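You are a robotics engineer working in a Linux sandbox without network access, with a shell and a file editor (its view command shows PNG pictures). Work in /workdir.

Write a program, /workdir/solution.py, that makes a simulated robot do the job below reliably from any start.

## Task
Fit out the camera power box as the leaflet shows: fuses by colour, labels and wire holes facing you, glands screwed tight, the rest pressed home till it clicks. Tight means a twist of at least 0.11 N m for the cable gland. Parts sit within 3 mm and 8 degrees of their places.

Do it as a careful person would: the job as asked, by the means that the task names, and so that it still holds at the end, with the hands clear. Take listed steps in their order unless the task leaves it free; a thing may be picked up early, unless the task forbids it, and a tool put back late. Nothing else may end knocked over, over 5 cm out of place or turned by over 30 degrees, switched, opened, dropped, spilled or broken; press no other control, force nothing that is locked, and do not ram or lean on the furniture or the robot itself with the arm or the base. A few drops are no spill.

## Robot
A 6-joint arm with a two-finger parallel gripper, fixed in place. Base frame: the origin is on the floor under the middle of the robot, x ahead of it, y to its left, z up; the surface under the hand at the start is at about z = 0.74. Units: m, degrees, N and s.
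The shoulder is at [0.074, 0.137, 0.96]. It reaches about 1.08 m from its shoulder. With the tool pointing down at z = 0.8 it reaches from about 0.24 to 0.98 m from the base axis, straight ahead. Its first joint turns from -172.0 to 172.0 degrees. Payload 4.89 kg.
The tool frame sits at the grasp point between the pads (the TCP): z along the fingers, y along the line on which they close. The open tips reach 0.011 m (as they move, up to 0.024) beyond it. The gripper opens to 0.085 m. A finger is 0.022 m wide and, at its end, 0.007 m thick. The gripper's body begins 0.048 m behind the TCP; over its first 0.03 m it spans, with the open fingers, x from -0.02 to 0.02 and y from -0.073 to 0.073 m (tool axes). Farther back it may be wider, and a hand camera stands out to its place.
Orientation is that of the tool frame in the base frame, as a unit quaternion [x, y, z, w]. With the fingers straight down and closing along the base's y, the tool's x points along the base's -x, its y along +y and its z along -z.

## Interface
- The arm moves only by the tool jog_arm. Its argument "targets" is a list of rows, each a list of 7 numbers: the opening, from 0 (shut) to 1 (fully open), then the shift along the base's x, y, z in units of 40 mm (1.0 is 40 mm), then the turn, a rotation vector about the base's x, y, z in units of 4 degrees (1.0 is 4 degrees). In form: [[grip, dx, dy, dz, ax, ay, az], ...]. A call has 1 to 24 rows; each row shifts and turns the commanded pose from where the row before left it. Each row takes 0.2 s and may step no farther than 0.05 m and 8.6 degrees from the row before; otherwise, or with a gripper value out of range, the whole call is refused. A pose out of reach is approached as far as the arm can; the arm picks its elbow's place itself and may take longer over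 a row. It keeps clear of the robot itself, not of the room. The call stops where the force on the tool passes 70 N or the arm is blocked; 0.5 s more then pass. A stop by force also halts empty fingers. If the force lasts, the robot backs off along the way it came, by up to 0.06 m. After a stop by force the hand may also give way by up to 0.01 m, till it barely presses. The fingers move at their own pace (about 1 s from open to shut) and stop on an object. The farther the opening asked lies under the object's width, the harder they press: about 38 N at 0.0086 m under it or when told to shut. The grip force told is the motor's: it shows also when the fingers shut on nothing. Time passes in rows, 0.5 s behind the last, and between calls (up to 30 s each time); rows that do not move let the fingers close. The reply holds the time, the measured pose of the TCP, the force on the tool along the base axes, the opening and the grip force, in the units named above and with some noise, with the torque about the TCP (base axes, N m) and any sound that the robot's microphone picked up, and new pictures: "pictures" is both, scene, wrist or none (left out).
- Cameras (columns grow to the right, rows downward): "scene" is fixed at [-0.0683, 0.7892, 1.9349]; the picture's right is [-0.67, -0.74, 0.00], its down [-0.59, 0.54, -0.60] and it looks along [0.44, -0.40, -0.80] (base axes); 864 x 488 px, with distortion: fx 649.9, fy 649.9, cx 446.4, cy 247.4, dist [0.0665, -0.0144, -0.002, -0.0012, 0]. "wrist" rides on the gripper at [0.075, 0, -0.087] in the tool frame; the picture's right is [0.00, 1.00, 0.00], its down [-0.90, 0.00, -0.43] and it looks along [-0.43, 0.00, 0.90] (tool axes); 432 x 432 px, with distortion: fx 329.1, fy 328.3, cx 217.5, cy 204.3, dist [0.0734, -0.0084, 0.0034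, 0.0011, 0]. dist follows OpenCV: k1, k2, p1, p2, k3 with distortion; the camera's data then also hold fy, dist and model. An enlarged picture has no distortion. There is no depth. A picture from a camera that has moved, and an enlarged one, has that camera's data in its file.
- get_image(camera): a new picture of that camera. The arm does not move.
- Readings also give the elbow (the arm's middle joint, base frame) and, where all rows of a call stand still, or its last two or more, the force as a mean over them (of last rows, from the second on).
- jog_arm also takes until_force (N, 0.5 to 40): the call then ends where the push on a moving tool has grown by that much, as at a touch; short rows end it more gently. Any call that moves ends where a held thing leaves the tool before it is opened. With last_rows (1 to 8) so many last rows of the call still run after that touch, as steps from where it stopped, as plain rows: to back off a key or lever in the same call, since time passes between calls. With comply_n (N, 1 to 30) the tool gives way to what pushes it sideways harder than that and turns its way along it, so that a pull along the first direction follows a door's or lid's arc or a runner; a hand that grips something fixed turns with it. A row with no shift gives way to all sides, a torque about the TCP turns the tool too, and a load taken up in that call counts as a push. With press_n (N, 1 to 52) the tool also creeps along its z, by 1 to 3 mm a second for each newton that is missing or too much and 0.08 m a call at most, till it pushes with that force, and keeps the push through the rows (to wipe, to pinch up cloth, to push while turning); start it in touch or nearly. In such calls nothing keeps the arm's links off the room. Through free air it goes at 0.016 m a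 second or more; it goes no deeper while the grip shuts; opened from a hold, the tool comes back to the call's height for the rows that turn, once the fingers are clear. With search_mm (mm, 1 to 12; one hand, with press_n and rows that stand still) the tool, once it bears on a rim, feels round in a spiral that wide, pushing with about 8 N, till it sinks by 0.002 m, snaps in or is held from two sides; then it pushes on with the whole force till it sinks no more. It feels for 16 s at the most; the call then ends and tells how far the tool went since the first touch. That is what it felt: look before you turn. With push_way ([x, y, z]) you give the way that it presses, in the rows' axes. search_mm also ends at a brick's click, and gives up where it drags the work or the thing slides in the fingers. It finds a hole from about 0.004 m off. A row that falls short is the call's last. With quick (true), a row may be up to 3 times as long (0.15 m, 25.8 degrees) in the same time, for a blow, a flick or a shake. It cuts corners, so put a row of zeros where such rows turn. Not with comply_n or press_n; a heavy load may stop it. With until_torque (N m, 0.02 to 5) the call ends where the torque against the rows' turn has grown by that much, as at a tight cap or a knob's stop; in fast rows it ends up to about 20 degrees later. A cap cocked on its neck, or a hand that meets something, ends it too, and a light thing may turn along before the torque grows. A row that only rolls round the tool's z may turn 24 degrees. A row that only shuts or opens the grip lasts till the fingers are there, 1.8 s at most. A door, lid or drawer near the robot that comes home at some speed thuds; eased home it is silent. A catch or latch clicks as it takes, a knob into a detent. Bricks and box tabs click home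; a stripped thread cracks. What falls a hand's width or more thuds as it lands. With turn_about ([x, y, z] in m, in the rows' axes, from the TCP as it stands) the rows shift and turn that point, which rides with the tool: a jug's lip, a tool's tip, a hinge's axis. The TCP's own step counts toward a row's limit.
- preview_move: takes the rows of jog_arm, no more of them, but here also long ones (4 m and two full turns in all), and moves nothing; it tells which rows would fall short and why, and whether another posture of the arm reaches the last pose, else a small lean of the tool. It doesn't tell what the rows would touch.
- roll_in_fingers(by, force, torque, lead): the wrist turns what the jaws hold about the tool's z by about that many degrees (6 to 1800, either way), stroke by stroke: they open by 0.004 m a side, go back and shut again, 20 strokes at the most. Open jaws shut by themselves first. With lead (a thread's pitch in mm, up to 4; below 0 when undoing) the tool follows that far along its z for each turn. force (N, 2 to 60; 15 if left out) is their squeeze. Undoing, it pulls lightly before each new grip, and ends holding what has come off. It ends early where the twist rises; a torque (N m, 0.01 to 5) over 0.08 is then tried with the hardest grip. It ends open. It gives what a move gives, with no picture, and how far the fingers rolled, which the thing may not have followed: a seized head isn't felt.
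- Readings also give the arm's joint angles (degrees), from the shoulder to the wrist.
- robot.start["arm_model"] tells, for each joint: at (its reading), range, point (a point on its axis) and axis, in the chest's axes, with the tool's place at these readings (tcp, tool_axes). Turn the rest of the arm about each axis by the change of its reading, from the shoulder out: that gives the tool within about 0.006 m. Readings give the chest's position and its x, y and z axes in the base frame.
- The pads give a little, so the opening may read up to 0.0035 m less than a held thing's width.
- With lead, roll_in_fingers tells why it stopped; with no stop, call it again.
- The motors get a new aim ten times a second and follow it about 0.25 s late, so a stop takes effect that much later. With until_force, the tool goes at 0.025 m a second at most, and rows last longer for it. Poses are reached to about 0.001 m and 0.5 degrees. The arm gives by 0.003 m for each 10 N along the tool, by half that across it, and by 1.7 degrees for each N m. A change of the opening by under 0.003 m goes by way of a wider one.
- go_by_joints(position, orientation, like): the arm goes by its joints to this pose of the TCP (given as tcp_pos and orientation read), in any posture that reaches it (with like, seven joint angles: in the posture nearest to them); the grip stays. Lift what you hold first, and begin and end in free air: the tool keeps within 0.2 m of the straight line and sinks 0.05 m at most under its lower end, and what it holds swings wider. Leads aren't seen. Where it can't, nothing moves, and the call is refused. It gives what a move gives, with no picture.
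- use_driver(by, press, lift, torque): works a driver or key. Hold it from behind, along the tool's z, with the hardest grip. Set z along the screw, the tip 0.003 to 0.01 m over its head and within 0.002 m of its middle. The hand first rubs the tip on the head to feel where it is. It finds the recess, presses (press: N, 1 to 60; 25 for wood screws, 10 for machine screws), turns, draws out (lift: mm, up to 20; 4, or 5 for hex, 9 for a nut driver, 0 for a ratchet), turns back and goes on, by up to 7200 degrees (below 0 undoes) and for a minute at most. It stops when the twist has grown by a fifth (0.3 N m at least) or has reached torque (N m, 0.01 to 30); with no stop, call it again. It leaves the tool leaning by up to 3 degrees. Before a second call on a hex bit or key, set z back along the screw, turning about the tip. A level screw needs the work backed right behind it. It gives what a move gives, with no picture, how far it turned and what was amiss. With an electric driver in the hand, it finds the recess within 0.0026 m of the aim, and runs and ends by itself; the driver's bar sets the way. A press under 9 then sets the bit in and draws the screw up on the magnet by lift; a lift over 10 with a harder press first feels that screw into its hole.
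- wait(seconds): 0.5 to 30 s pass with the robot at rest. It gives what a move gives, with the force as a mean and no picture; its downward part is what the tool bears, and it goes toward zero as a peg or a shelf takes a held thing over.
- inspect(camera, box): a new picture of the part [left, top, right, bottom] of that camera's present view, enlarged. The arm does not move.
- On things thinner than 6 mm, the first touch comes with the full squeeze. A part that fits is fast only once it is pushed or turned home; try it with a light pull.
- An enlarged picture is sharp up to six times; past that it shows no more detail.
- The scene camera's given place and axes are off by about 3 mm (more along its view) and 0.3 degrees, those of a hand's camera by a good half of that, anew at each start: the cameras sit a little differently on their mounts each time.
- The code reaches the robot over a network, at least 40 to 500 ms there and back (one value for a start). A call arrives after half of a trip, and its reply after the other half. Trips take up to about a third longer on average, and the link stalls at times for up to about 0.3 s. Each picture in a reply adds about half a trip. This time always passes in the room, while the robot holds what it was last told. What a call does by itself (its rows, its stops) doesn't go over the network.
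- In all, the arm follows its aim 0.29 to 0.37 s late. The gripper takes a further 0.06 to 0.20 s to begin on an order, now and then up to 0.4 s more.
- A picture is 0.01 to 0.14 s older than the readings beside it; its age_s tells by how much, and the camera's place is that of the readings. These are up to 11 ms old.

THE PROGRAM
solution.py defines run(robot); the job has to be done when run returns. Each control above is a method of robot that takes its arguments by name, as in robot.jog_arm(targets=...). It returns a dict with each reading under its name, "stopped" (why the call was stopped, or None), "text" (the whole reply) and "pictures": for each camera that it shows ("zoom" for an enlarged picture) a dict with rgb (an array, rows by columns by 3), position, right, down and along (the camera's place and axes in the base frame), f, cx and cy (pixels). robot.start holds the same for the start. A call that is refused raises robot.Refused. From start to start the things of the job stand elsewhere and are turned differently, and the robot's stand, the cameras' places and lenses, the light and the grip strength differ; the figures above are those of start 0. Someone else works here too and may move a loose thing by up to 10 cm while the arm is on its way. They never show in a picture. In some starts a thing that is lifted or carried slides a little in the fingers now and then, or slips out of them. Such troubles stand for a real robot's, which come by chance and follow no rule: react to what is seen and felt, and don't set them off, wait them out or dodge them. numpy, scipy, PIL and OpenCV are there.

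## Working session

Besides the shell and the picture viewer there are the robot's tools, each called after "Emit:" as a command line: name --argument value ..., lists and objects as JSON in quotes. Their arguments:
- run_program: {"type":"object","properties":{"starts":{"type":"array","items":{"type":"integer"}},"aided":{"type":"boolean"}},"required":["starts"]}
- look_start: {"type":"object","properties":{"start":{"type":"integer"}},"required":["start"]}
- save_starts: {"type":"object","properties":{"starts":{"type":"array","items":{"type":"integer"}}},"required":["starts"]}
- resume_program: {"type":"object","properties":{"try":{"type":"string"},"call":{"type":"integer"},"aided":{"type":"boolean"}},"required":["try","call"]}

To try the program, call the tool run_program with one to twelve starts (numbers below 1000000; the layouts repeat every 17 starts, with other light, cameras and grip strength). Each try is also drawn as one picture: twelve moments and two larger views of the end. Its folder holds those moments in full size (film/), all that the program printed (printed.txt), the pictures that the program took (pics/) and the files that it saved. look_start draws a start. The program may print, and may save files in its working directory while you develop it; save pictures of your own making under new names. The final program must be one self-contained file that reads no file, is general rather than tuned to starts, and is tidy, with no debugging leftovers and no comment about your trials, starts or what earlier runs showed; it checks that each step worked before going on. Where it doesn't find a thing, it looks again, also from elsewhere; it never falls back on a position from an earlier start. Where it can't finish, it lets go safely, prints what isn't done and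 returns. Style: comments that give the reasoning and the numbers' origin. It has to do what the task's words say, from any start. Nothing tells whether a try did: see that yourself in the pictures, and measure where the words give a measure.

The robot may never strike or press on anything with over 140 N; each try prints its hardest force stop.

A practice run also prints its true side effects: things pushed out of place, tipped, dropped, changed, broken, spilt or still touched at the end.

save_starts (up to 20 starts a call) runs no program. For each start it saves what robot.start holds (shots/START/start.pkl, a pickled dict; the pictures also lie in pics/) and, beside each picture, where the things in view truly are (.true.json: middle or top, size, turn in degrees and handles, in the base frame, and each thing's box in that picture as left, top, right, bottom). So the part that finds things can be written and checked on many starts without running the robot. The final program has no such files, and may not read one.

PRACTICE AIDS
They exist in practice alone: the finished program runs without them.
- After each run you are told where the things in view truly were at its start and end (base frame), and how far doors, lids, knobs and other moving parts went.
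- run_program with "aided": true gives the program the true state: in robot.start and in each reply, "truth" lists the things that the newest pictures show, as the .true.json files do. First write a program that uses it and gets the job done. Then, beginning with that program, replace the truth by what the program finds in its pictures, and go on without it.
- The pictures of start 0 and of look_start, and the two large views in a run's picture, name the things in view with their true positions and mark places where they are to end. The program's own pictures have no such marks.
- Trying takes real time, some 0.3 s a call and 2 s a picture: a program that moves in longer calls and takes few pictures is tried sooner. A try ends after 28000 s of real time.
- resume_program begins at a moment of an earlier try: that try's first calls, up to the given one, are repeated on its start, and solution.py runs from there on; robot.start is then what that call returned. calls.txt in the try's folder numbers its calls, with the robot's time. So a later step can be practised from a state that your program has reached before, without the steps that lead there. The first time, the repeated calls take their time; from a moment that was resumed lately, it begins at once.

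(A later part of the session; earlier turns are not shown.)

Emit:
run_program --starts '[28,29,31,33,34,36,37,40]'

```text
start 28: the program ran to its end; ended at 1239 s after 614 calls; force stops 0; side effects: none; picture: runs/013_start28/film.png
truly, at the start (base frame, m): standby battery middle [0.869, -0.158, 0.775], turned 22.0 degrees; purple blade fuse middle [0.547, 0.493, 0.751], turned -57.0 degrees; green terminal block middle [0.652, 0.42, 0.759], turned 136.0 degrees; orange blade fuse middle [0.621, 0.555, 0.751], turned -102.0 degrees; green terminal block middle [0.711, 0.531, 0.755], turned 29.0 degrees; red blade fuse middle [0.556, 0.437, 0.751], turned 164.0 degrees; green terminal block middle [0.617, 0.605, 0.759], turned 53.0 degrees; purple blade fuse middle [0.556, 0.557, 0.751], turned -87.0 degrees; green terminal block middle [0.556, 0.33, 0.759], turned -124.0 degrees; pink blade fuse middle [0.51, 0.461, 0.743], turned 32.0 degrees; green terminal block middle [0.65, 0.505, 0.759], turned 99.0 degrees; plug-in relay middle [0.526, 0.423, 0.756], turned 95.0 degrees; plug-in relay middle [0.707, 0.425, 0.764], turned 154.0 degrees; surge guard middle [0.651, 0.664, 0.761], turned -119.0 degrees; fuse cover middle [0.8, 0.49, 0.762], turned -90.0 degrees; cable gland middle [0.675, -0.043, 0.763], turned 50.0 degrees
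truly, at the end (base frame, m): standby battery middle [0.87, -0.158, 0.775], turned 21.0 degrees; purple blade fuse middle [0.547, 0.493, 0.751], turned -57.0 degrees; green terminal block middle [0.652, 0.42, 0.759], turned 136.0 degrees; orange blade fuse middle [0.577, 0.29, 0.757], turned 103.0 degrees; green terminal block middle [0.711, 0.531, 0.755], turned 29.0 degrees; red blade fuse middle [0.556, 0.437, 0.751], turned 163.0 degrees; green terminal block middle [0.617, 0.605, 0.759], turned 53.0 degrees; purple blade fuse middle [0.692, 0.337, 0.772], turned 90.0 degrees; green terminal block middle [0.574, 0.329, 0.759], turned -150.0 degrees; pink blade fuse middle [0.51, 0.461, 0.743], turned 32.0 degrees; green terminal block middle [0.65, 0.505, 0.759], turned 99.0 degrees; plug-in relay middle [0.526, 0.423, 0.756], turned 95.0 degrees; plug-in relay middle [0.707, 0.425, 0.764], turned 154.0 degrees; surge guard middle [0.651, 0.664, 0.761], turned -119.0 degrees; fuse cover middle [0.8, 0.49, 0.762], turned -90.0 degrees; cable gland middle [0.64, 0.174, 0.779], turned 156.0 degrees
Not fitted: orange fuse, red fuse, purple fuse, pink fuse, fuse cover, terminal block, terminal block, terminal block, terminal block, terminal block, relay, relay, surge guard, battery, red cap, grey cap

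start 29: the program ran to its end; ended at 1738 s after 969 calls; force stops 0; side effects: none; picture: runs/013_start29/film.png
truly, at the start (base frame, m): standby battery middle [0.501, 0.096, 0.778], turned 11.0 degrees; purple blade fuse middle [0.468, 0.439, 0.743], turned 176.0 degrees; green terminal block middle [0.509, 0.448, 0.759], turned 156.0 degrees; orange blade fuse middle [0.463, 0.635, 0.743], turned 138.0 degrees; green terminal block middle [0.47, 0.595, 0.751], turned -73.0 degrees; red blade fuse middle [0.572, 0.448, 0.751], turned -29.0 degrees; green terminal block middle [0.689, 0.681, 0.751], turned 115.0 degrees; purple blade fuse middle [0.54, 0.649, 0.751], turned 78.0 degrees; green terminal block middle [0.645, 0.63, 0.759], turned -17.0 degrees; pink blade fuse middle [0.51, 0.593, 0.751], turned -177.0 degrees; green terminal block middle [0.53, 0.337, 0.759], turned 176.0 degrees; plug-in relay middle [0.647, 0.558, 0.758], turned 96.0 degrees; plug-in relay middle [0.647, 0.481, 0.758], turned 108.0 degrees; surge guard middle [0.652, 0.746, 0.761], turned -12.0 degrees; fuse cover middle [0.764, 0.62, 0.762], turned -170.0 degrees; red terminal cap middle [0.618, 0.06, 0.755], turned -41.0 degrees
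truly, at the end (base frame, m): standby battery middle [0.501, 0.096, 0.778], turned 11.0 degrees; purple blade fuse middle [0.643, 0.387, 0.773], turned 90.0 degrees; green terminal block middle [0.509, 0.448, 0.759], turned 155.0 degrees; orange blade fuse middle [0.643, 0.36, 0.772], turned 90.0 degrees; green terminal block middle [0.47, 0.595, 0.751], turned -73.0 degrees; red blade fuse middle [0.643, 0.333, 0.772], turned 90.0 degrees; green terminal block middle [0.689, 0.681, 0.751], turned 115.0 degrees; green terminal block middle [0.645, 0.63, 0.759], turned -17.0 degrees; pink blade fuse middle [0.51, 0.593, 0.751], turned -177.0 degrees; green terminal block middle [0.524, 0.339, 0.759], turned -150.0 degrees; plug-in relay middle [0.647, 0.559, 0.758], turned 96.0 degrees; plug-in relay middle [0.647, 0.481, 0.758], turned 108.0 degrees; surge guard middle [0.652, 0.746, 0.761], turned -12.0 degrees; fuse cover middle [0.764, 0.62, 0.762], turned -170.0 degrees; power box case middle [0.655, 0.28, 0.763], turned -90.0 degrees; power box kit board middle [0.645, 0.28, 0.748], turned -90.0 degrees
Not fitted: purple fuse, pink fuse, fuse cover, terminal block, terminal block, terminal block, terminal block, terminal block, relay, relay, surge guard, battery, red cap, grey cap

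start 31: the program ran to its end; ended at 2181 s after 1128 calls; force stops 0; side effects: none; picture: runs/013_start31/film.png
truly, at the start (base frame, m): standby battery middle [0.409, 0.201, 0.77], turned -4.0 degrees; purple blade fuse middle [0.51, 0.511, 0.759], turned -90.0 degrees; green terminal block middle [0.503, 0.693, 0.751], turned -110.0 degrees; orange blade fuse middle [0.409, 0.683, 0.743], turned -178.0 degrees; green terminal block middle [0.598, 0.652, 0.759], turned 172.0 degrees; red blade fuse middle [0.477, 0.411, 0.751], turned -100.0 degrees; green terminal block middle [0.588, 0.745, 0.751], turned 44.0 degrees; purple blade fuse middle [0.482, 0.623, 0.751], turned -127.0 degrees; green terminal block middle [0.573, 0.693, 0.751], turned -36.0 degrees; pink blade fuse middle [0.54, 0.555, 0.751], turned 45.0 degrees; green terminal block middle [0.483, 0.359, 0.759], turned -159.0 degrees; plug-in relay middle [0.693, 0.618, 0.764], turned -127.0 degrees; plug-in relay middle [0.415, 0.296, 0.756], turned -68.0 degrees; surge guard middle [0.552, 0.478, 0.763], turned -63.0 degrees; fuse cover middle [0.451, 0.518, 0.762], turned 100.0 degrees; red terminal cap middle [0.556, 0.022, 0.755], turned 92.0 degrees
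truly, at the end (base frame, m): standby battery middle [0.634, 0.197, 0.784], turned -91.0 degrees; purple blade fuse middle [0.591, 0.386, 0.773], turned -90.0 degrees; green terminal block middle [0.546, 0.278, 0.77], turned -90.0 degrees; orange blade fuse middle [0.592, 0.359, 0.772], turned -90.0 degrees; green terminal block middle [0.546, 0.386, 0.77], turned -90.0 degrees; red blade fuse middle [0.592, 0.332, 0.772], turned -90.0 degrees; green terminal block middle [0.546, 0.305, 0.77], turned -90.0 degrees; purple blade fuse middle [0.592, 0.305, 0.773], turned 90.0 degrees; green terminal block middle [0.546, 0.359, 0.77], turned -90.0 degrees; pink blade fuse middle [0.592, 0.278, 0.773], turned 90.0 degrees; green terminal block middle [0.546, 0.332, 0.77], turned -90.0 degrees; plug-in relay middle [0.646, 0.384, 0.775], turned -91.0 degrees; plug-in relay middle [0.646, 0.338, 0.776], turned -90.0 degrees; surge guard middle [0.646, 0.286, 0.78], turned -90.0 degrees; fuse cover middle [0.592, 0.332, 0.771], turned 90.0 degrees; red terminal cap middle [0.667, 0.197, 0.814], turned 139.0 degrees
The box is fitted out.

start 33: the program ran to its end; ended at 2738 s after 1465 calls; force stops 0; side effects: none; picture: runs/013_start33/film.png
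truly, at the start (base frame, m): standby battery middle [0.614, -0.14, 0.778], turned 176.0 degrees; purple blade fuse middle [0.565, 0.484, 0.751], turned 39.0 degrees; green terminal block middle [0.647, 0.696, 0.751], turned 132.0 degrees; orange blade fuse middle [0.64, 0.601, 0.751], turned -13.0 degrees; green terminal block middle [0.564, 0.391, 0.759], turned -20.0 degrees; red blade fuse middle [0.57, 0.436, 0.751], turned -26.0 degrees; green terminal block middle [0.828, 0.256, 0.759], turned 49.0 degrees; purple blade fuse middle [0.561, 0.532, 0.751], turned -62.0 degrees; green terminal block middle [0.519, 0.425, 0.751], turned -78.0 degrees; pink blade fuse middle [0.625, 0.548, 0.751], turned 53.0 degrees; green terminal block middle [0.564, 0.683, 0.751], turned 140.0 degrees; plug-in relay middle [0.572, 0.607, 0.764], turned -38.0 degrees; plug-in relay middle [0.88, 0.22, 0.756], turned -61.0 degrees; surge guard middle [0.736, 0.631, 0.761], turned 169.0 degrees; fuse cover middle [0.8, 0.49, 0.762], turned -90.0 degrees; red terminal cap middle [0.763, -0.22, 0.747], turned 46.0 degrees
truly, at the end (base frame, m): standby battery middle [0.73, 0.146, 0.784], turned -91.0 degrees; purple blade fuse middle [0.69, 0.256, 0.772], turned 89.0 degrees; green terminal block middle [0.643, 0.256, 0.77], turned -91.0 degrees; orange blade fuse middle [0.69, 0.31, 0.772], turned 89.0 degrees; green terminal block middle [0.644, 0.31, 0.77], turned -92.0 degrees; red blade fuse middle [0.689, 0.283, 0.772], turned 89.0 degrees; green terminal block middle [0.643, 0.229, 0.77], turned -91.0 degrees; purple blade fuse middle [0.69, 0.337, 0.772], turned 89.0 degrees; green terminal block middle [0.645, 0.337, 0.77], turned -91.0 degrees; pink blade fuse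 middle [0.689, 0.229, 0.772], turned 89.0 degrees; green terminal block middle [0.644, 0.283, 0.77], turned -90.0 degrees; plug-in relay middle [0.744, 0.287, 0.775], turned -91.0 degrees; plug-in relay middle [0.745, 0.333, 0.775], turned -91.0 degrees; surge guard middle [0.743, 0.235, 0.78], turned -91.0 degrees; fuse cover middle [0.69, 0.283, 0.771], turned -91.0 degrees; red terminal cap middle [0.763, 0.146, 0.814], turned 49.0 degrees
The box is fitted out.

start 34: the program ran to its end; ended at 962 s after 514 calls; force stops 0; side effects: none; picture: runs/013_start34/film.png
truly, at the start (base frame, m): standby battery middle [0.463, -0.197, 0.778], turned 5.0 degrees; purple blade fuse middle [0.445, 0.32, 0.751], turned 6.0 degrees; green terminal block middle [0.776, 0.525, 0.748], turned -2.0 degrees; orange blade fuse middle [0.605, 0.478, 0.751], turned -126.0 degrees; green terminal block middle [0.414, 0.38, 0.751], turned 165.0 degrees; red blade fuse middle [0.459, 0.388, 0.751], turned -30.0 degrees; green terminal block middle [0.478, 0.499, 0.759], turned -100.0 degrees; purple blade fuse middle [0.588, 0.437, 0.751], turned -76.0 degrees; green terminal block middle [0.473, 0.348, 0.759], turned -12.0 degrees; pink blade fuse middle [0.475, 0.455, 0.751], turned -151.0 degrees; green terminal block middle [0.409, 0.503, 0.751], turned -86.0 degrees; plug-in relay middle [0.606, 0.385, 0.764], turned -6.0 degrees; plug-in relay middle [0.504, 0.643, 0.756], turned -31.0 degrees; surge guard middle [0.655, 0.619, 0.761], turned -74.0 degrees; fuse cover middle [0.7, 0.44, 0.762], turned -90.0 degrees; red terminal cap middle [0.584, -0.027, 0.755], turned 35.0 degrees
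truly, at the end (base frame, m): standby battery middle [0.463, -0.197, 0.778], turned 5.0 degrees; purple blade fuse middle [0.445, 0.32, 0.751], turned 6.0 degrees; green terminal block middle [0.776, 0.525, 0.748], turned -2.0 degrees; orange blade fuse middle [0.605, 0.478, 0.751], turned -126.0 degrees; green terminal block middle [0.414, 0.38, 0.751], turned 165.0 degrees; red blade fuse middle [0.459, 0.388, 0.751], turned -30.0 degrees; green terminal block middle [0.478, 0.499, 0.759], turned -100.0 degrees; purple blade fuse middle [0.588, 0.437, 0.751], turned 177.0 degrees; green terminal block middle [0.473, 0.348, 0.759], turned -12.0 degrees; pink blade fuse middle [0.475, 0.455, 0.751], turned -151.0 degrees; green terminal block middle [0.409, 0.503, 0.751], turned -86.0 degrees; plug-in relay middle [0.606, 0.385, 0.764], turned -6.0 degrees; plug-in relay middle [0.504, 0.643, 0.756], turned -31.0 degrees; surge guard middle [0.655, 0.619, 0.761], turned -74.0 degrees; fuse cover middle [0.7, 0.44, 0.762], turned -90.0 degrees; red terminal cap middle [0.584, -0.027, 0.755], turned 35.0 degrees
Not fitted: gland, gland, purple fuse, orange fuse, red fuse, purple fuse, pink fuse, fuse cover, terminal block, terminal block, terminal block, terminal block, terminal block, relay, relay, surge guard, battery, red cap, grey cap

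start 36: the program ran to its end; ended at 1564 s after 941 calls; force stops 0; side effects: none; picture: runs/013_start36/film.png
truly, at the start (base frame, m): standby battery middle [0.562, -0.18, 0.778], turned 63.0 degrees; purple blade fuse middle [0.601, 0.37, 0.751], turned -165.0 degrees; green terminal block middle [0.644, 0.539, 0.747], turned 12.0 degrees; orange blade fuse middle [0.539, 0.495, 0.751], turned 58.0 degrees; green terminal block middle [0.508, 0.299, 0.759], turned 172.0 degrees; red blade fuse middle [0.577, 0.288, 0.751], turned 31.0 degrees; green terminal block middle [0.564, 0.544, 0.751], turned 120.0 degrees; purple blade fuse middle [0.526, 0.437, 0.751], turned 112.0 degrees; green terminal block middle [0.462, 0.37, 0.751], turned -143.0 degrees; pink blade fuse middle [0.515, 0.466, 0.751], turned -66.0 degrees; green terminal block middle [0.615, 0.416, 0.759], turned 2.0 degrees; plug-in relay middle [0.512, 0.362, 0.764], turned -128.0 degrees; plug-in relay middle [0.519, 0.116, 0.764], turned -93.0 degrees; surge guard middle [0.639, 0.574, 0.761], turned -81.0 degrees; fuse cover middle [0.774, 0.474, 0.762], turned -168.0 degrees; red terminal cap middle [0.609, -0.278, 0.747], turned 17.0 degrees
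truly, at the end (base frame, m): standby battery middle [0.683, 0.047, 0.784], turned -90.0 degrees; purple blade fuse middle [0.642, 0.155, 0.772], turned 90.0 degrees; green terminal block middle [0.596, 0.128, 0.77], turned -90.0 degrees; orange blade fuse middle [0.642, 0.209, 0.773], turned 90.0 degrees; green terminal block middle [0.596, 0.209, 0.77], turned -90.0 degrees; red blade fuse middle [0.642, 0.182, 0.772], turned 90.0 degrees; green terminal block middle [0.596, 0.182, 0.77], turned -90.0 degrees; purple blade fuse middle [0.642, 0.236, 0.772], turned 90.0 degrees; green terminal block middle [0.596, 0.236, 0.77], turned -90.0 degrees; pink blade fuse middle [0.642, 0.128, 0.772], turned 90.0 degrees; green terminal block middle [0.596, 0.155, 0.77], turned -90.0 degrees; plug-in relay middle [0.696, 0.233, 0.775], turned -90.0 degrees; plug-in relay middle [0.696, 0.187, 0.775], turned -90.0 degrees; surge guard middle [0.696, 0.135, 0.78], turned -90.0 degrees; fuse cover middle [0.642, 0.182, 0.771], turned -90.0 degrees; red terminal cap middle [0.716, 0.047, 0.814], turned 86.0 degrees
The box is fitted out.

start 37: the program ran to its end; ended at 1152 s after 637 calls; force stops 0; side effects: none; picture: runs/013_start37/film.png
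truly, at the start (base frame, m): standby battery middle [0.591, -0.02, 0.778], turned -156.0 degrees; purple blade fuse middle [0.569, 0.442, 0.759], turned 134.0 degrees; green terminal block middle [0.625, 0.347, 0.759], turned -90.0 degrees; orange blade fuse middle [0.582, 0.555, 0.751], turned -99.0 degrees; green terminal block middle [0.458, 0.303, 0.751], turned -168.0 degrees; red blade fuse middle [0.469, 0.426, 0.743], turned 105.0 degrees; green terminal block middle [0.584, 0.367, 0.759], turned -54.0 degrees; purple blade fuse middle [0.468, 0.597, 0.743], turned 14.0 degrees; green terminal block middle [0.594, 0.508, 0.759], turned -128.0 degrees; pink blade fuse middle [0.52, 0.448, 0.751], turned -121.0 degrees; green terminal block middle [0.526, 0.351, 0.759], turned -1.0 degrees; plug-in relay middle [0.464, 0.507, 0.756], turned 159.0 degrees; plug-in relay middle [0.647, 0.644, 0.75], turned -106.0 degrees; surge guard middle [0.626, 0.591, 0.75], turned -161.0 degrees; fuse cover middle [0.75, 0.44, 0.762], turned -90.0 degrees; red terminal cap middle [0.543, -0.118, 0.755], turned -15.0 degrees
truly, at the end (base frame, m): standby battery middle [0.591, -0.02, 0.778], turned -156.0 degrees; purple blade fuse middle [0.925, 0.128, 0.749], turned -137.0 degrees; green terminal block middle [0.625, 0.347, 0.759], turned -90.0 degrees; orange blade fuse middle [0.642, 0.259, 0.772], turned 90.0 degrees; green terminal block middle [0.458, 0.303, 0.751], turned -168.0 degrees; red blade fuse middle [0.643, 0.232, 0.773], turned 90.0 degrees; green terminal block middle [0.584, 0.367, 0.759], turned -54.0 degrees; purple blade fuse middle [0.641, 0.286, 0.773], turned 90.0 degrees; green terminal block middle [0.594, 0.508, 0.759], turned -128.0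 degrees; pink blade fuse middle [0.52, 0.448, 0.751], turned -121.0 degrees; green terminal block middle [0.526, 0.351, 0.759], turned -1.0 degrees; plug-in relay middle [0.464, 0.507, 0.756], turned 159.0 degrees; plug-in relay middle [0.647, 0.644, 0.75], turned -106.0 degrees; surge guard middle [0.626, 0.591, 0.75], turned -161.0 degrees; fuse cover middle [0.75, 0.44, 0.762], turned -90.0 degrees; red terminal cap middle [0.543, -0.118, 0.755], turned -15.0 degrees
Not fitted: purple fuse, pink fuse, fuse cover, terminal block, terminal block, terminal block, terminal block, terminal block, relay, relay, surge guard, battery, red cap, grey cap

start 40: the program ran to its end; ended at 2842 s after 1733 calls; force stops 0; side effects: none; picture: runs/013_start40/film.png
truly, at the start (base frame, m): standby battery middle [0.845, -0.059, 0.777], turned 69.0 degrees; purple blade fuse middle [0.661, 0.544, 0.751], turned 117.0 degrees; green terminal block middle [0.56, 0.438, 0.751], turned 28.0 degrees; orange blade fuse middle [0.683, 0.672, 0.751], turned -99.0 degrees; green terminal block middle [0.557, 0.563, 0.751], turned 139.0 degrees; red blade fuse middle [0.603, 0.474, 0.751], turned 52.0 degrees; green terminal block middle [0.631, 0.382, 0.759], turned -116.0 degrees; purple blade fuse middle [0.627, 0.672, 0.751], turned -96.0 degrees; green terminal block middle [0.628, 0.509, 0.759], turned 165.0 degrees; pink blade fuse middle [0.581, 0.643, 0.743], turned 51.0 degrees; green terminal block middle [0.616, 0.645, 0.759], turned 83.0 degrees; plug-in relay middle [0.779, 0.784, 0.756], turned 3.0 degrees; plug-in relay middle [0.574, 0.748, 0.756], turned 90.0 degrees; surge guard middle [0.77, 0.571, 0.769], turned 17.0 degrees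; fuse cover middle [0.85, 0.59, 0.762], turned -90.0 degrees; red terminal cap middle [0.571, 0.248, 0.747], turned 22.0 degrees
truly, at the end (base frame, m): standby battery middle [0.784, 0.248, 0.784], turned -90.0 degrees; purple blade fuse middle [0.742, 0.356, 0.773], turned 90.0 degrees; green terminal block middle [0.697, 0.437, 0.771], turned -91.0 degrees; orange blade fuse middle [0.743, 0.41, 0.773], turned 90.0 degrees; green terminal block middle [0.696, 0.329, 0.77], turned -90.0 degrees; red blade fuse middle [0.743, 0.383, 0.773], turned 90.0 degrees; green terminal block middle [0.696, 0.383, 0.77], turned -90.0 degrees; purple blade fuse middle [0.743, 0.437, 0.773], turned 90.0 degrees; green terminal block middle [0.696, 0.356, 0.77], turned -90.0 degrees; pink blade fuse middle [0.743, 0.329, 0.772], turned 90.0 degrees; green terminal block middle [0.696, 0.41, 0.77], turned -89.0 degrees; plug-in relay middle [0.796, 0.387, 0.776], turned -90.0 degrees; plug-in relay middle [0.796, 0.434, 0.775], turned -90.0 degrees; surge guard middle [0.796, 0.336, 0.78], turned -90.0 degrees; fuse cover middle [0.742, 0.383, 0.771], turned -90.0 degrees; red terminal cap middle [0.817, 0.248, 0.814], turned 26.0 degrees
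The box is fitted out.
```

```bash
cd /workdir && ls && wc -l src/* && cat build.sh && python3 dev/sb.py 013 2>&1 | head -60
```

```text
__pycache__
build.sh
dev
mont.py
pics
runs
shots
solution.py
src
start0
v
   160 src/10_geometry.py
   210 src/20_shapes.py
    74 src/25_kinds.py
   219 src/30_view.py
    49 src/35_fit.py
   178 src/37_find.py
   194 src/40_arm.py
    66 src/45_bench.py
   103 src/50_pilot.py
   189 src/55_scout.py
   281 src/60_plan.py
   150 src/70_handle.py
   193 src/80_job.py
  2066 total
#!/bin/bash
# build.sh [dev tail]: core.py always holds the sources alone; solution.py gets the tail too
cd /workdir; cat src/*.py > dev/core.py; cat dev/core.py "$@" > solution.py; python3 -m py_compile solution.py
28: DROP #260; STUCK; PINCH 5.2 orange #290
29: DROP #156; DROP #246; DROP #330; PINCH 9.8 purple #376; PINCH 6.2 purple #615; UNSQ purple #631; PINCH 6.7 purple #639; UNSQ purple #652; STUCK; PINCH 6.4 purple #675; purple GONE #701
31: SLIP #168; DROP #197; STUCK; PINCH 9.9 gland #218; DROP #356; DROP #414; PINCH 7.6 orange #425; orange SHIFT #443; SLIP #530; TB SLID #771
33: SURVEY done {'grey cap': 1}; DROP #574; SHOVE TB #725; DROP #855; SHOVE TB #876; PINCH 7.2 TB #903; TB GONE #914; PINCH 7.4 TB #921; DROP #1076; PINCH 5.1 relay #1249; surge guard SLID #1345
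34: DROP #134; PINCH 4.6 gland #160; UNSQ gland #172; STUCK; PINCH 4.4 gland #204; UNSQ gland #216; PINCH 4.4 gland #233; UNSQ gland #249; STUCK; PINCH 4.4 gland #281; UNSQ gland #290; PINCH 4.5 gland #307; UNSQ gland #323; STUCK; PINCH 4.6 gland #355; UNSQ gland #365; PINCH 4.6 gland #382; FMET gland #392; STUCK; PINCH 4.7 gland #423; UNSQ gland #434; PINCH 4.7 gland #451; UNSQ gland #459; STUCK; PINCH 4.5 gland #491; FMET gland #498
36: orange GONE #249
37: gland GONE #132; purple GONE #214; DROP #266; DROP #468; STUCK x14
40: SURVEY done {'battery': 1}; DROP #299; SHOVE orange #328; PINCH 11.3 orange #347; FMET orange #350; PINCH 11.3 orange #357; FMET orange #364; SHOVE orange #371; DROP #681; PINCH 9.2 TB #698; DROP #771; PINCH 4.5 TB #886; PINCH 4.3 TB #942; SHOVE TB #1002; SHOVE TB #1156; PINCH 4.5 TB #1180; UNSQ TB #1192; PINCH 4.7 TB #1204; UNSQ TB #1215; SHOVE TB #1228; PINCH 13.2 TB #1253; #1265 heard: pop; TB GONE #1283; PINCH 4.1 TB #1351; PINCH 8.1 relay #1486; PINCH 5.5 relay #1510
```

```bash
cd /workdir && cat src/60_* src/70_*
```

```text
# --------------------------------------------------------------- planning grips

PAD = 11 * MM          # half a finger's width
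SKIM = 0.4 * MM        # how near a fingertip may come to anything
COLLAR = grid(around(8 * MM, 4 * MM), [13 * MM - GLAND.body[0, 2]])      # its rim, from the body's middle


def play(kind):
    """How much wider than the part the fingers open."""
    return (10 if kind.large else 5) * MM


def jaws(kind, width):
    """The room that the fingers need to close on that width."""
    return fingers(width + play(kind), width)


@lru_cache(maxsize=None)
def ways_to_hold(kind):
    """Poses of the tool in the part's frame, with the width held and a cost for a poor hold."""
    thin, light = kind in FUSES.values(), kind is not BATTERY      # the battery is held deep
    closings = [turn(Z, a) @ X for a in range(0, 360, 30 if kind.round else 90)] + [Z, -Z] * thin
    holds, widths, costs = [], [], []
    for closing in closings:
        middle, half = kind.body[0], kind.body[4].copy()
        endways = abs(closing[2]) > 0.5           # from a fuse's head to the tips of its blades
        if endways:
            middle, half[2], half[0] = kind.shape.middle, kind.shape.middle[2], 7 * MM
        up = Y if endways else Z
        side = cross(closing, up)
        # A round part touches the pads along a line; a strip stands for it.
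        width, wide = (2 * half[0], 4 * MM) if kind.round else (2 * abs(closing) @ half, abs(side) @ half)
        if width + play(kind) > OPEN:
            continue
        high, shares = abs(up) @ half, (np.arange(12) - 5.5) / 6
        face = grid(shares * wide, shares * high) @ np.array([side, up])
        for tilt in range(-180, 180, 3 if thin else 5 if kind.large else 10):
            along = -turn(closing, tilt) @ up
            x = cross(closing, along)
            near = (face @ along).min()
            depths = np.arange(3 * MM, min(3 * MM - 2 * near, 31 * MM), (1 if thin else 2) * MM)
            offsets = grid(around(12 * MM, 1.5 * MM) if thin else around(0.7 * wide + 5 * MM, 4 * MM),
                           near + depths)
            touch = (ramp(PAD - abs(face @ x - offsets[:, :1]), -0.5 * MM, 0.5 * MM)
                     * ramp(offsets[:, 1:] - face @ along, -0.5 * MM, 0.5 * MM))
            area = touch.mean(1) * 4 * wide * high / MM ** 2
            good = area > (200 if kind.large else 14 if thin else 40)
            if kind is GLAND:                     # its collar would keep the pads off its body
                good &= ~((abs(COLLAR @ (x @ np.c_[side, up]) - offsets[:, :1]) < PAD + MM)
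                          & (COLLAR @ (along @ np.c_[side, up]) < offsets[:, 1:] + MM)).any(1)
            lopsided = abs(touch[good] @ (face @ side)) / touch[good].sum(1) / MM
            offsets = offsets[good]
            holds.append(pose(middle + (offsets - [0, tip(width)]) @ np.array([x, along]),
                              np.c_[x, closing, along]))
            widths.append(np.full(good.sum(), round(width, 5)))
            costs.append(40 / np.sqrt(area[good]) + (2 if kind.round else 0.3) * lopsided + 4 * endways
                         + 0.03 * (abs(offsets[:, 0]) + light * (offsets[:, 1] - near)) / MM)
    return np.concatenate(holds), np.concatenate(widths), np.concatenate(costs)


def ways_to_pinch(part):
    """The like for slight and slanting holds on a part as it lies, in the base frame."""
    shape, tools, widths, costs = part.kind.shape, [], [], []
    points = apply(part.frame, shape.faces[:, :3]) - part.middle
    normals = shape.faces[:, 3:] @ part.frame[:3, :3].T
    for yaw, roll, tilt in grid(np.arange(0, 360, 7.5), around(10, 10), around(45, 15)):
        axes = turn(Z, yaw) @ turn(X, roll) @ turn(Y, tilt) @ DOWN
        (x, y, z), facing = (points @ axes).T, normals @ axes[:, 1]
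        if facing.max() < 0.95:                   # friction holds a face that slants by 18 degrees
            continue
        offsets = grid(around(15 * MM, 3 * MM), z.min() + np.array([2.5, 4, 6, 9, 12, 15]) * MM)
        between = (abs(x - offsets[:, :1]) < PAD) & (z < offsets[:, 1:])
        low, high = np.where(between, y, 1).min(1), np.where(between, y, -1).max(1)
        area = (shape.step / MM) ** 2 * np.minimum(
            (between & (facing < -0.95) & (y < low[:, None] + 2.5 * MM)).sum(1),
            (between & (facing > 0.95) & (y > high[:, None] - 2.5 * MM)).sum(1))
        good = (area > 12) & (high - low < OPEN - 5 * MM)
        width = np.round(2 * (high - low)[good], 3) / 2
        places = np.c_[offsets[good, 0], (high + low)[good] / 2, offsets[good, 1] - tip(width)]
        tools.append(pose(part.middle + places @ axes.T, axes))
        widths.append(width)
        costs.append(30 / np.sqrt(area[good]) + (tilt / 30) ** 2)
    return np.concatenate(tools), np.concatenate(widths), np.concatenate(costs)


Grip = namedtuple('Grip', 'cost hold width')
NO_GRIP = Grip(np.inf, None, None)
# A pose of a part with what stands round it (None: an empty table anywhere in
# reach), and the tool's lean, in degrees, that costs one point there.
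Site = namedtuple('Site', 'frame obstacles lean')
Move = namedtuple('Move', 'cost grip target final')      # the cost is that of all moves to come
NO_MOVE = Move(np.inf, NO_GRIP, None, False)


class Planner:
    """Chooses how to grip a part, and where to set it down first if no grip fits both ends."""

    def __init__(self, arm, bench):
        self.arm, self.bench = arm, bench
        self.shunned = []        # poses of the tool at which something went wrong

    def site(self, part, frame, lean):
        """The slab that the part rests on is left out; the fingers may skim that."""
        lowest = apply(frame, part.kind.shape.corners)[:, 2].min()
        on_mat = lowest > self.bench.mat[2, 3] - 2.5 * MM
        return Site(frame, self.bench.obstacles(part)[2 if on_mat else 1:], lean)

    def trouble(self, tools, hand, obstacles, least=SKIM):
        """A cost for each pose of the tool: infinite if out of reach or in collision."""
        cost = np.full(len(tools), np.inf)
        able = self.arm.reaches(tools, 1) & self.arm.reaches(shifted(tools, 0.09 * Z), 1)
        tools = tools[able]
        gap = clearance(self.arm.bodies(tools, hand), obstacles, 3 * MM)
        cost[able] = (np.where(gap > least, (3 - gap / MM) ** 2 / 3, np.inf)
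                      + 0.1 * abs(self.arm.stance(tools)[:, 5]))
        for tool in self.shunned:
            cost[able] += 3 * ((np.linalg.norm((tools - tool)[:, :3, 3], axis=1) < 8 * MM)
                               & (np.linalg.norm((tools - tool)[:, :3, :3], axis=(1, 2)) < 0.35))
        return cost

    def best_grip(self, kind, *sites, limit=np.inf):
        """The cheapest grip that suits all the sites; the costly checks are made last."""
        holds, widths, cost = ways_to_hold(kind)
        floors = [apply(site.frame, kind.shape.corners)[:, 2].min() + SKIM for site in sites]
        for site, floor in zip(sites, floors):
            x, y, z, height = (site.frame[2] @ holds).T
            lowest = height + tip(widths) * z - PAD * abs(x) - (widths / 2 + 8 * MM) * abs(y)
            cost = cost + np.where((z < -0.3) & (lowest > floor),
                                   (np.degrees(np.arccos(np.clip(-z, -1, 1))) / site.lean) ** 2, np.inf)
        order, best = cost.argsort(), NO_GRIP
        for first in range(0, len(order), 200):
            batch = order[first:first + 200]
            if cost[batch[0]] >= min(best.cost, limit):
                break
            for width in np.unique(widths[batch]):
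                chosen = batch[widths[batch] == width]
                for site, floor in zip(sites, floors):
                    chosen = chosen[bottom_of(placed(site.frame @ holds[chosen], HAND_BODY)) > floor]
                    if site.obstacles is not None:
                        cost[chosen] += self.trouble(site.frame @ holds[chosen], jaws(kind, width), site.obstacles)
                    chosen = chosen[cost[chosen] < min(best.cost, limit)]
                if len(chosen):
                    k = chosen[cost[chosen].argmin()]
                    best = Grip(cost[k], holds[k], width)
        return best

    @staticmethod
    def rest(kind, up):
        """The part on an empty table with that direction of it pointing up."""
        frame = pose(axes=righting(up)) @ pose(-kind.shape.middle)
        return Site(shifted(frame, -Z * apply(frame, kind.shape.corners)[:, 2].min()), None, 30)

    def rests(self, kind):
        """The part on each face that will bear it; the best first."""
        ups = [Y, -Y] if kind in FUSES.values() else [Z] if kind.large else [Z, X, -X, Y, -Y]
        return [self.rest(kind, up) for up in ups]

    def plan(self, part, seat=None):
        """The next move toward the seat, or with no seat just out of the way."""
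        kind, here = part.kind, self.site(part, part.frame, 30)
        # A gland is rolled about the tool's axis, so it must be held straight.
        seats = [] if seat is None else [
            self.site(part, seat @ pose(axes=turn(Z, a)), 3 if kind is GLAND else 12)
            for a in range(0, 360, 360 // min(kind.folds, 4))]

        def to_seat(site):
            best = NO_MOVE
            for end in seats:
                grip = self.best_grip(kind, site, end, limit=best.cost)
                best = best if grip is NO_GRIP else Move(grip.cost, grip, end.frame, True)
            return best

        direct = to_seat(here)
        if direct.cost < 10:        # no two grips together are cheaper
            return direct
        rests, detours = self.rests(kind), []
        onward = [to_seat(rest).grip for rest in rests]
        for rest, last in zip(rests, onward):
            first = self.best_grip(kind, rest, here, limit=direct.cost)
            detours.append((first.cost + (last.cost if seats else 0) + 1, rest, first, last))
            if seats and rest is not rests[0] and first is not NO_GRIP:
                second = self.best_grip(kind, rest, rests[0])
                detours.append((first.cost + second.cost + onward[0].cost + 2, rest, first, second))
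        for cost, rest, first, second in sorted(detours, key=lambda detour: detour[0]):
            spot = self.free_spot(part, rest, first, second) if cost < direct.cost else None
            if spot is not None:
                return Move(cost, first, spot, False)
        return direct

    def free_spot(self, part, rest, *grips):
        """The nearest clear, level place where the part can rest with room for the grips."""
        bench, mat, kind = self.bench, self.bench.mat, part.kind
        margin = kind.shape.radius / MM + 12
        spots = level_grid(mat, np.arange(-190, 211, 20), around(540, 20), 0).reshape(-1, 3)
        spots[:, 2] = bench.ground(spots)
        spots = spots[within(TABLE, mat, spots, margin + 30) & ~within(BOX, bench.box, spots)
                      & (within(MAT, mat, spots, margin - 8) | ~within(MAT, mat, spots, -margin))]
        obstacles = np.vstack([bench.obstacles(part)[2:], bench.cloths])
        room = placed(pose(spots), cuboids(span(0, 0, 2 * margin, 2 * margin, 1, 60)))
        spots = spots[clearance(room, obstacles) > 0]
        spots = spots[(np.linalg.norm(spots - part.middle, axis=1)
                       + np.linalg.norm(spots - bench.box[:3, 3], axis=1)).argsort()]
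        yaws = np.array([turn(Z, yaw) for yaw in range(0, 360, 30)])
        for first in range(0, len(spots), 30):
            frames = (pose(spots[first:first + 30, None], yaws) @ rest.frame).reshape(-1, 4, 4)
            on_table = ~within(MAT, mat, frames[:, :3, 3])
            cost = np.linspace(0, 0.3, len(frames))
            for grip in grips:
                if grip is not NO_GRIP:
                    tools, hand = frames @ grip.hold, jaws(kind, grip.width)
                    cost += self.trouble(tools, hand, obstacles)
                    cost[on_table] += self.trouble(tools[on_table], hand, bench.obstacles()[1:2])
            if cost.min() < 1.5:
                return frames[cost.argmin()]
        return None

    def blockers(self, part):
        """The loose parts without which there would be a grip on this one."""
        here = self.site(part, part.frame, 30)
        slabs = len(self.bench.obstacles(part)) - len(here.obstacles)
        return [other for other in self.bench.loose()
                if 0 < np.linalg.norm(other.middle - part.middle) < 0.05 + other.kind.shape.radius
                and self.best_grip(part.kind, here._replace(
                    obstacles=self.bench.obstacles(part, other)[slabs:])) is not NO_GRIP]

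    def pinch(self, part):
        """A grip that will just lift a part out of a tight spot.

        The fingers open 2 mm less than usual, and may use up the 1.5 mm by which
        their cuboids overstate them.
        """
        tools, widths, cost = ways_to_pinch(part)
        obstacles = self.bench.obstacles(part)
        for width in np.unique(widths):
            hand = fingers(width - 2 * MM + play(part.kind), width)
            cost[widths == width] += self.trouble(tools[widths == width], hand, obstacles, -1.5 * MM)
        if cost.min(initial=np.inf) == np.inf:
            return NO_GRIP
        return Grip(cost.min(), inverse(part.frame) @ tools[cost.argmin()], widths[cost.argmin()] - 2 * MM)

    def shove(self, part):
        """A push with the flat of a finger that leaves the part where it can be gripped.

        Gives the opening, the tool's first pose and the way that it goes.
        """
        kind, middle, options = part.kind, part.middle, []
        obstacles = self.site(part, part.frame, 30).obstacles
        yaw, tilt, flip, aside, length = np.hsplit(grid(
            np.arange(0, 360, 7.5), (0, -24, 24, -40, 40, -46, 46, -51, 51), (90, -90),
            around(6 * MM, 6 * MM), (18 * MM, 32 * MM)), 5)
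        turns = [Rotation.from_rotvec(v, degrees=True).as_matrix() for v in (yaw * Z, tilt * X, flip * Z)]
        axes, ways = turns[0] @ turns[1] @ turns[2] @ DOWN, turns[0][..., 0]
        pushes, shares = ways * length, (0.25, 0.5, 0.75, 1)
        rear = ((part.corners - middle) @ ways.T).min(0)[:, None] - 2.5 * MM
        # The part may brush past things, but should not be driven into them.
        jam = np.min([clearance(placed(shifted(part.frame, share * pushes + MM * Z), kind.shape.boxes),
                                obstacles, 0.0) for share in shares], 0)
        base = ((tilt / 30) ** 2 + 0.1 * abs(aside) / MM).ravel() - 2 * jam / MM
        base[(jam < -2.5 * MM) | ~within(TABLE, self.bench.mat, middle + pushes, 25)] = np.inf
        for opening, flat in ((0, 7.5 * MM), (0.05, -0.025), (OPEN, -OPEN / 2)):
            hand = fingers(opening)
            tips = middle + ways * (rear - flat) + cross(Z, ways) * aside
            tips[:, 2] = part.corners[:, 2].min() + 1 * MM + PAD * abs(axes[:, 2, 0])
            tools = pose(tips - tip(opening) * axes[..., 2], axes)
            cost = base + self.trouble(tools, hand, np.vstack([obstacles, part.boxes]))
            cost += np.max([self.trouble(shifted(tools, share * pushes), hand, obstacles)
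                            for share in shares], 0)
            options += [(cost[k], opening, tools[k], k) for k in np.flatnonzero(cost < np.inf)]
        options.sort(key=lambda option: option[0])
        level = min(part.frame[:3, :3].T, key=lambda axis: abs(axis[2]))
        for _, opening, tool, k in options[:40]:
            # Pushed by a flat, the part squares up to it.
            square = (yaw[k, 0] - np.degrees(np.arctan2(level[1], level[0])) + 45) % 90 - 45
            end = shifted(turned_about(middle, turn(Z, square)) @ part.frame, pushes[k] - 4 * MM * ways[k])
            if self.best_grip(kind, self.site(part, end, 30)) is not NO_GRIP:
                return opening, tool, pushes[k]
        if not options:
            raise Setback(f'the fingers cannot get at the {kind.name}')
        return *options[0][1:3], pushes[options[0][3]]


# ------------------------------------------------------------- handling parts

class Handler:
    """Picks parts up, carries them and sets them down, checking each by eye."""

    def __init__(self, robot):
        self.pilot = Pilot(robot)
        self.scout = Scout(self.pilot)
        self.bench = self.scout.bench
        self.planner = Planner(self.pilot.arm, self.bench)
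        self.held = None         # the gripped part's pose in the tool's frame
        self.origin = None       # the pose that it was picked from

    def look_at(self, part):
        return self.scout.look(part.middle, part.kind.shape.radius + 8 * MM, part)

    def recheck(self, part, views):
        """Takes one more picture of a lying part and corrects its pose by all so far."""
        views.append(self.look_at(part))
        # If the pictures disagree, the part has been nudged and only the last one counts.
        for reaches, trust in (((2, 1.5, 1, 0.6), 1), ((4, 3, 2, 1.5, 1, 0.6), 4)):
            frame = refine(part.kind.shape, part.frame, views, reaches,
                           belief(part.frame, (trust, trust, 0.3), np.multiply((0.7, 0.7, 4), trust)))
            edges, paint = agreement(part.kind, frame, views[-1:])
            if edges > 0.6:
                break
            del views[:-1]
        log('recheck', part, views[-1], frame, edges, paint)
        if edges < (0.5 if paint > 0.25 else 0.6):     # the hand's shadow can hide the paint
            raise Setback(f'the {part.kind.name} is not where it was')
        part.frame = frame

    def pick(self, part, grip):
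        pilot, name, views = self.pilot, part.kind.name, []
        pilot.opening = grip.width + play(part.kind)
        tool = part.frame @ grip.hold
        way = free_way(tool)
        self.planner.shunned.append(tool)          # till the grip has proved good
        pilot.travel(pilot.above(tool, way))
        self.recheck(part, views)
        hover = part.corners[:, 2].max() + 3 * MM - bottom_of(placed(tool, fingers(grip.width)[:2]))
        for height in (hover, 0):
            tool = shifted(part.frame @ grip.hold, way * height / way[2])
            if not pilot.feel(tool):
                pilot.settle(tool)
            elif np.linalg.norm((tool - pilot.tool)[:3, 3]) > 2 * MM:
                raise Setback(f'the fingers met something on their way to the {name}')
            self.recheck(part, views)
        pilot.grip(grip.width - 11 * MM)           # the full squeeze comes 8.6 mm under the width
        # A finger that meets the tips of a fuse's blades may ride over them to its body.
        short = grip.width - pilot.width
        ridden = BLADE * MM * abs(grip.hold[2, 1]) * (short > 3 * MM)
        if abs(short - ridden) > 2 * MM:
            raise Setback(f'the fingers did not close squarely on the {name}')
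        # Closing centres the part and squares it to the pads; the rest of its pose stays.
        self.origin, self.held = part.frame, inverse(shifted(grip.hold, Z * ridden / 2))
        off = apply(inverse(pilot.tool), part.middle) - apply(self.held, part.kind.shape.middle)
        self.held = shifted(self.held, off * [1, 0, 1])
        self.check_hold(part, grounded=True)
        pilot.rise()
        self.planner.shunned.pop()

    def check_hold(self, part, grounded=False):
        """Looks how the part sits in the fingers now; gives how far it has slid."""
        pilot, kind = self.pilot, part.kind
        part.frame = pilot.tool @ self.held
        if not pilot.holding:
            raise Setback(f'the {kind.name} has slipped out of the fingers')
        view = self.look_at(part)
        part.frame = pilot.tool @ self.held
        # The pads mirror the part, so its edges beside them are left out.
        view.blockers = np.vstack([view.blockers, placed(self.bench.box, CASE), placed(
            pilot.tool, fingers(pilot.width, max(pilot.width - 3 * MM, 0.7 * pilot.width))[:2])])
        edges, frame = follow_slide(kind, part.frame, view, pilot.tool[:3, 1], grounded)
        log('hold', part, view, frame, edges)
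        if edges < 0.45:
            raise Setback(f'the {kind.name} has shifted too far in the fingers')
        before, part.frame, self.held = part.middle, frame, inverse(pilot.tool) @ frame
        pilot.load = placed(self.held, kind.shape.boxes)
        return np.linalg.norm(part.middle - before)

    def bring(self, part, frame, *heights, slide=np.inf):
        """Carries the part over a pose and lowers it by stages, each making up for the last one's error."""
        pilot = self.pilot
        if pilot.holding:
            pilot.travel(pilot.above(frame @ inverse(self.held)))
        for height in (*heights, None):
            if self.check_hold(part) > slide:
                raise Setback(f'the {part.kind.name} has slid and needs a new grip')
            if height and pilot.feel(shifted(frame, height * Z) @ inverse(self.held)):
                raise Setback(f'the {part.kind.name} met something on its way down')

    def let_go(self, part):
        pilot = self.pilot
        part.frame = pilot.tool @ self.held
        pilot.grip(pilot.width + play(part.kind))
        self.held, pilot.load = None, cuboids()

    def set_down(self, part, frame):
        self.bring(part, frame, 5 * MM)
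        self.pilot.press(shifted(frame, -2 * MM * Z) @ inverse(self.held), 2)
        self.let_go(part)
        self.pilot.rise()

    def dislodge(self, part, pinch):
        """Gets a part out of a spot where no proper grip fits, by a pinch or else a shove."""
        grip = self.planner.pinch(part) if pinch else NO_GRIP
        if grip is NO_GRIP:
            self.shove(part)
        else:
            log('PINCH', round(grip.cost, 1), grip.width)
            self.pick(part, grip)
            self.free_hand(part)

    def shove(self, part):
        pilot = self.pilot
        pilot.opening, tool, push = self.planner.shove(part)
        self.planner.shunned.append(tool)          # a second shove should be another one
        pilot.travel(pilot.above(tool))
        for height in (part.corners[:, 2].max() - part.corners[:, 2].min() + 5 * MM, 0):
            if pilot.feel(shifted(tool, height * Z)):
                raise Setback(f'the finger met something beside the {part.kind.name}')
            pilot.settle(shifted(tool, height * Z))
        pilot.feel(shifted(tool, push), 8, 3 * MM)
        part.frame = shifted(part.frame, (pilot.tool - tool)[:3, 3] - 3 * MM * unit(push))
        pilot.follow([shifted(pilot.tool, -2 * MM * unit(push))])
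        pilot.rise()

    def free_hand(self, part):
        """Sets down what is held, by feel and on a clear spot, and draws the hand back."""
        pilot = self.pilot
        if self.held is not None and pilot.holding:
            pilot.rise()
            spot = self.planner.free_spot(part, self.planner.rest(part.kind, self.origin[2, :3]),
                                          Grip(0, inverse(self.held), pilot.width))
            tool = (self.origin if spot is None else spot) @ inverse(self.held)
            self.planner.shunned.append(tool)
            with suppress(Setback):
                pilot.travel(pilot.above(tool))
            tool = shifted(pilot.tool, (tool - pilot.tool)[2, 3] * Z)
            if pilot.holding:
                pilot.feel(shifted(tool, 20 * MM * Z), 3)      # from a touch it springs back 10 mm
                pilot.press(shifted(tool, -5 * MM * Z), 2)
        if self.held is not None:
            self.let_go(part)
        elif pilot.holding:
            pilot.grip(pilot.width + play(part.kind))
        pilot.rise()
```

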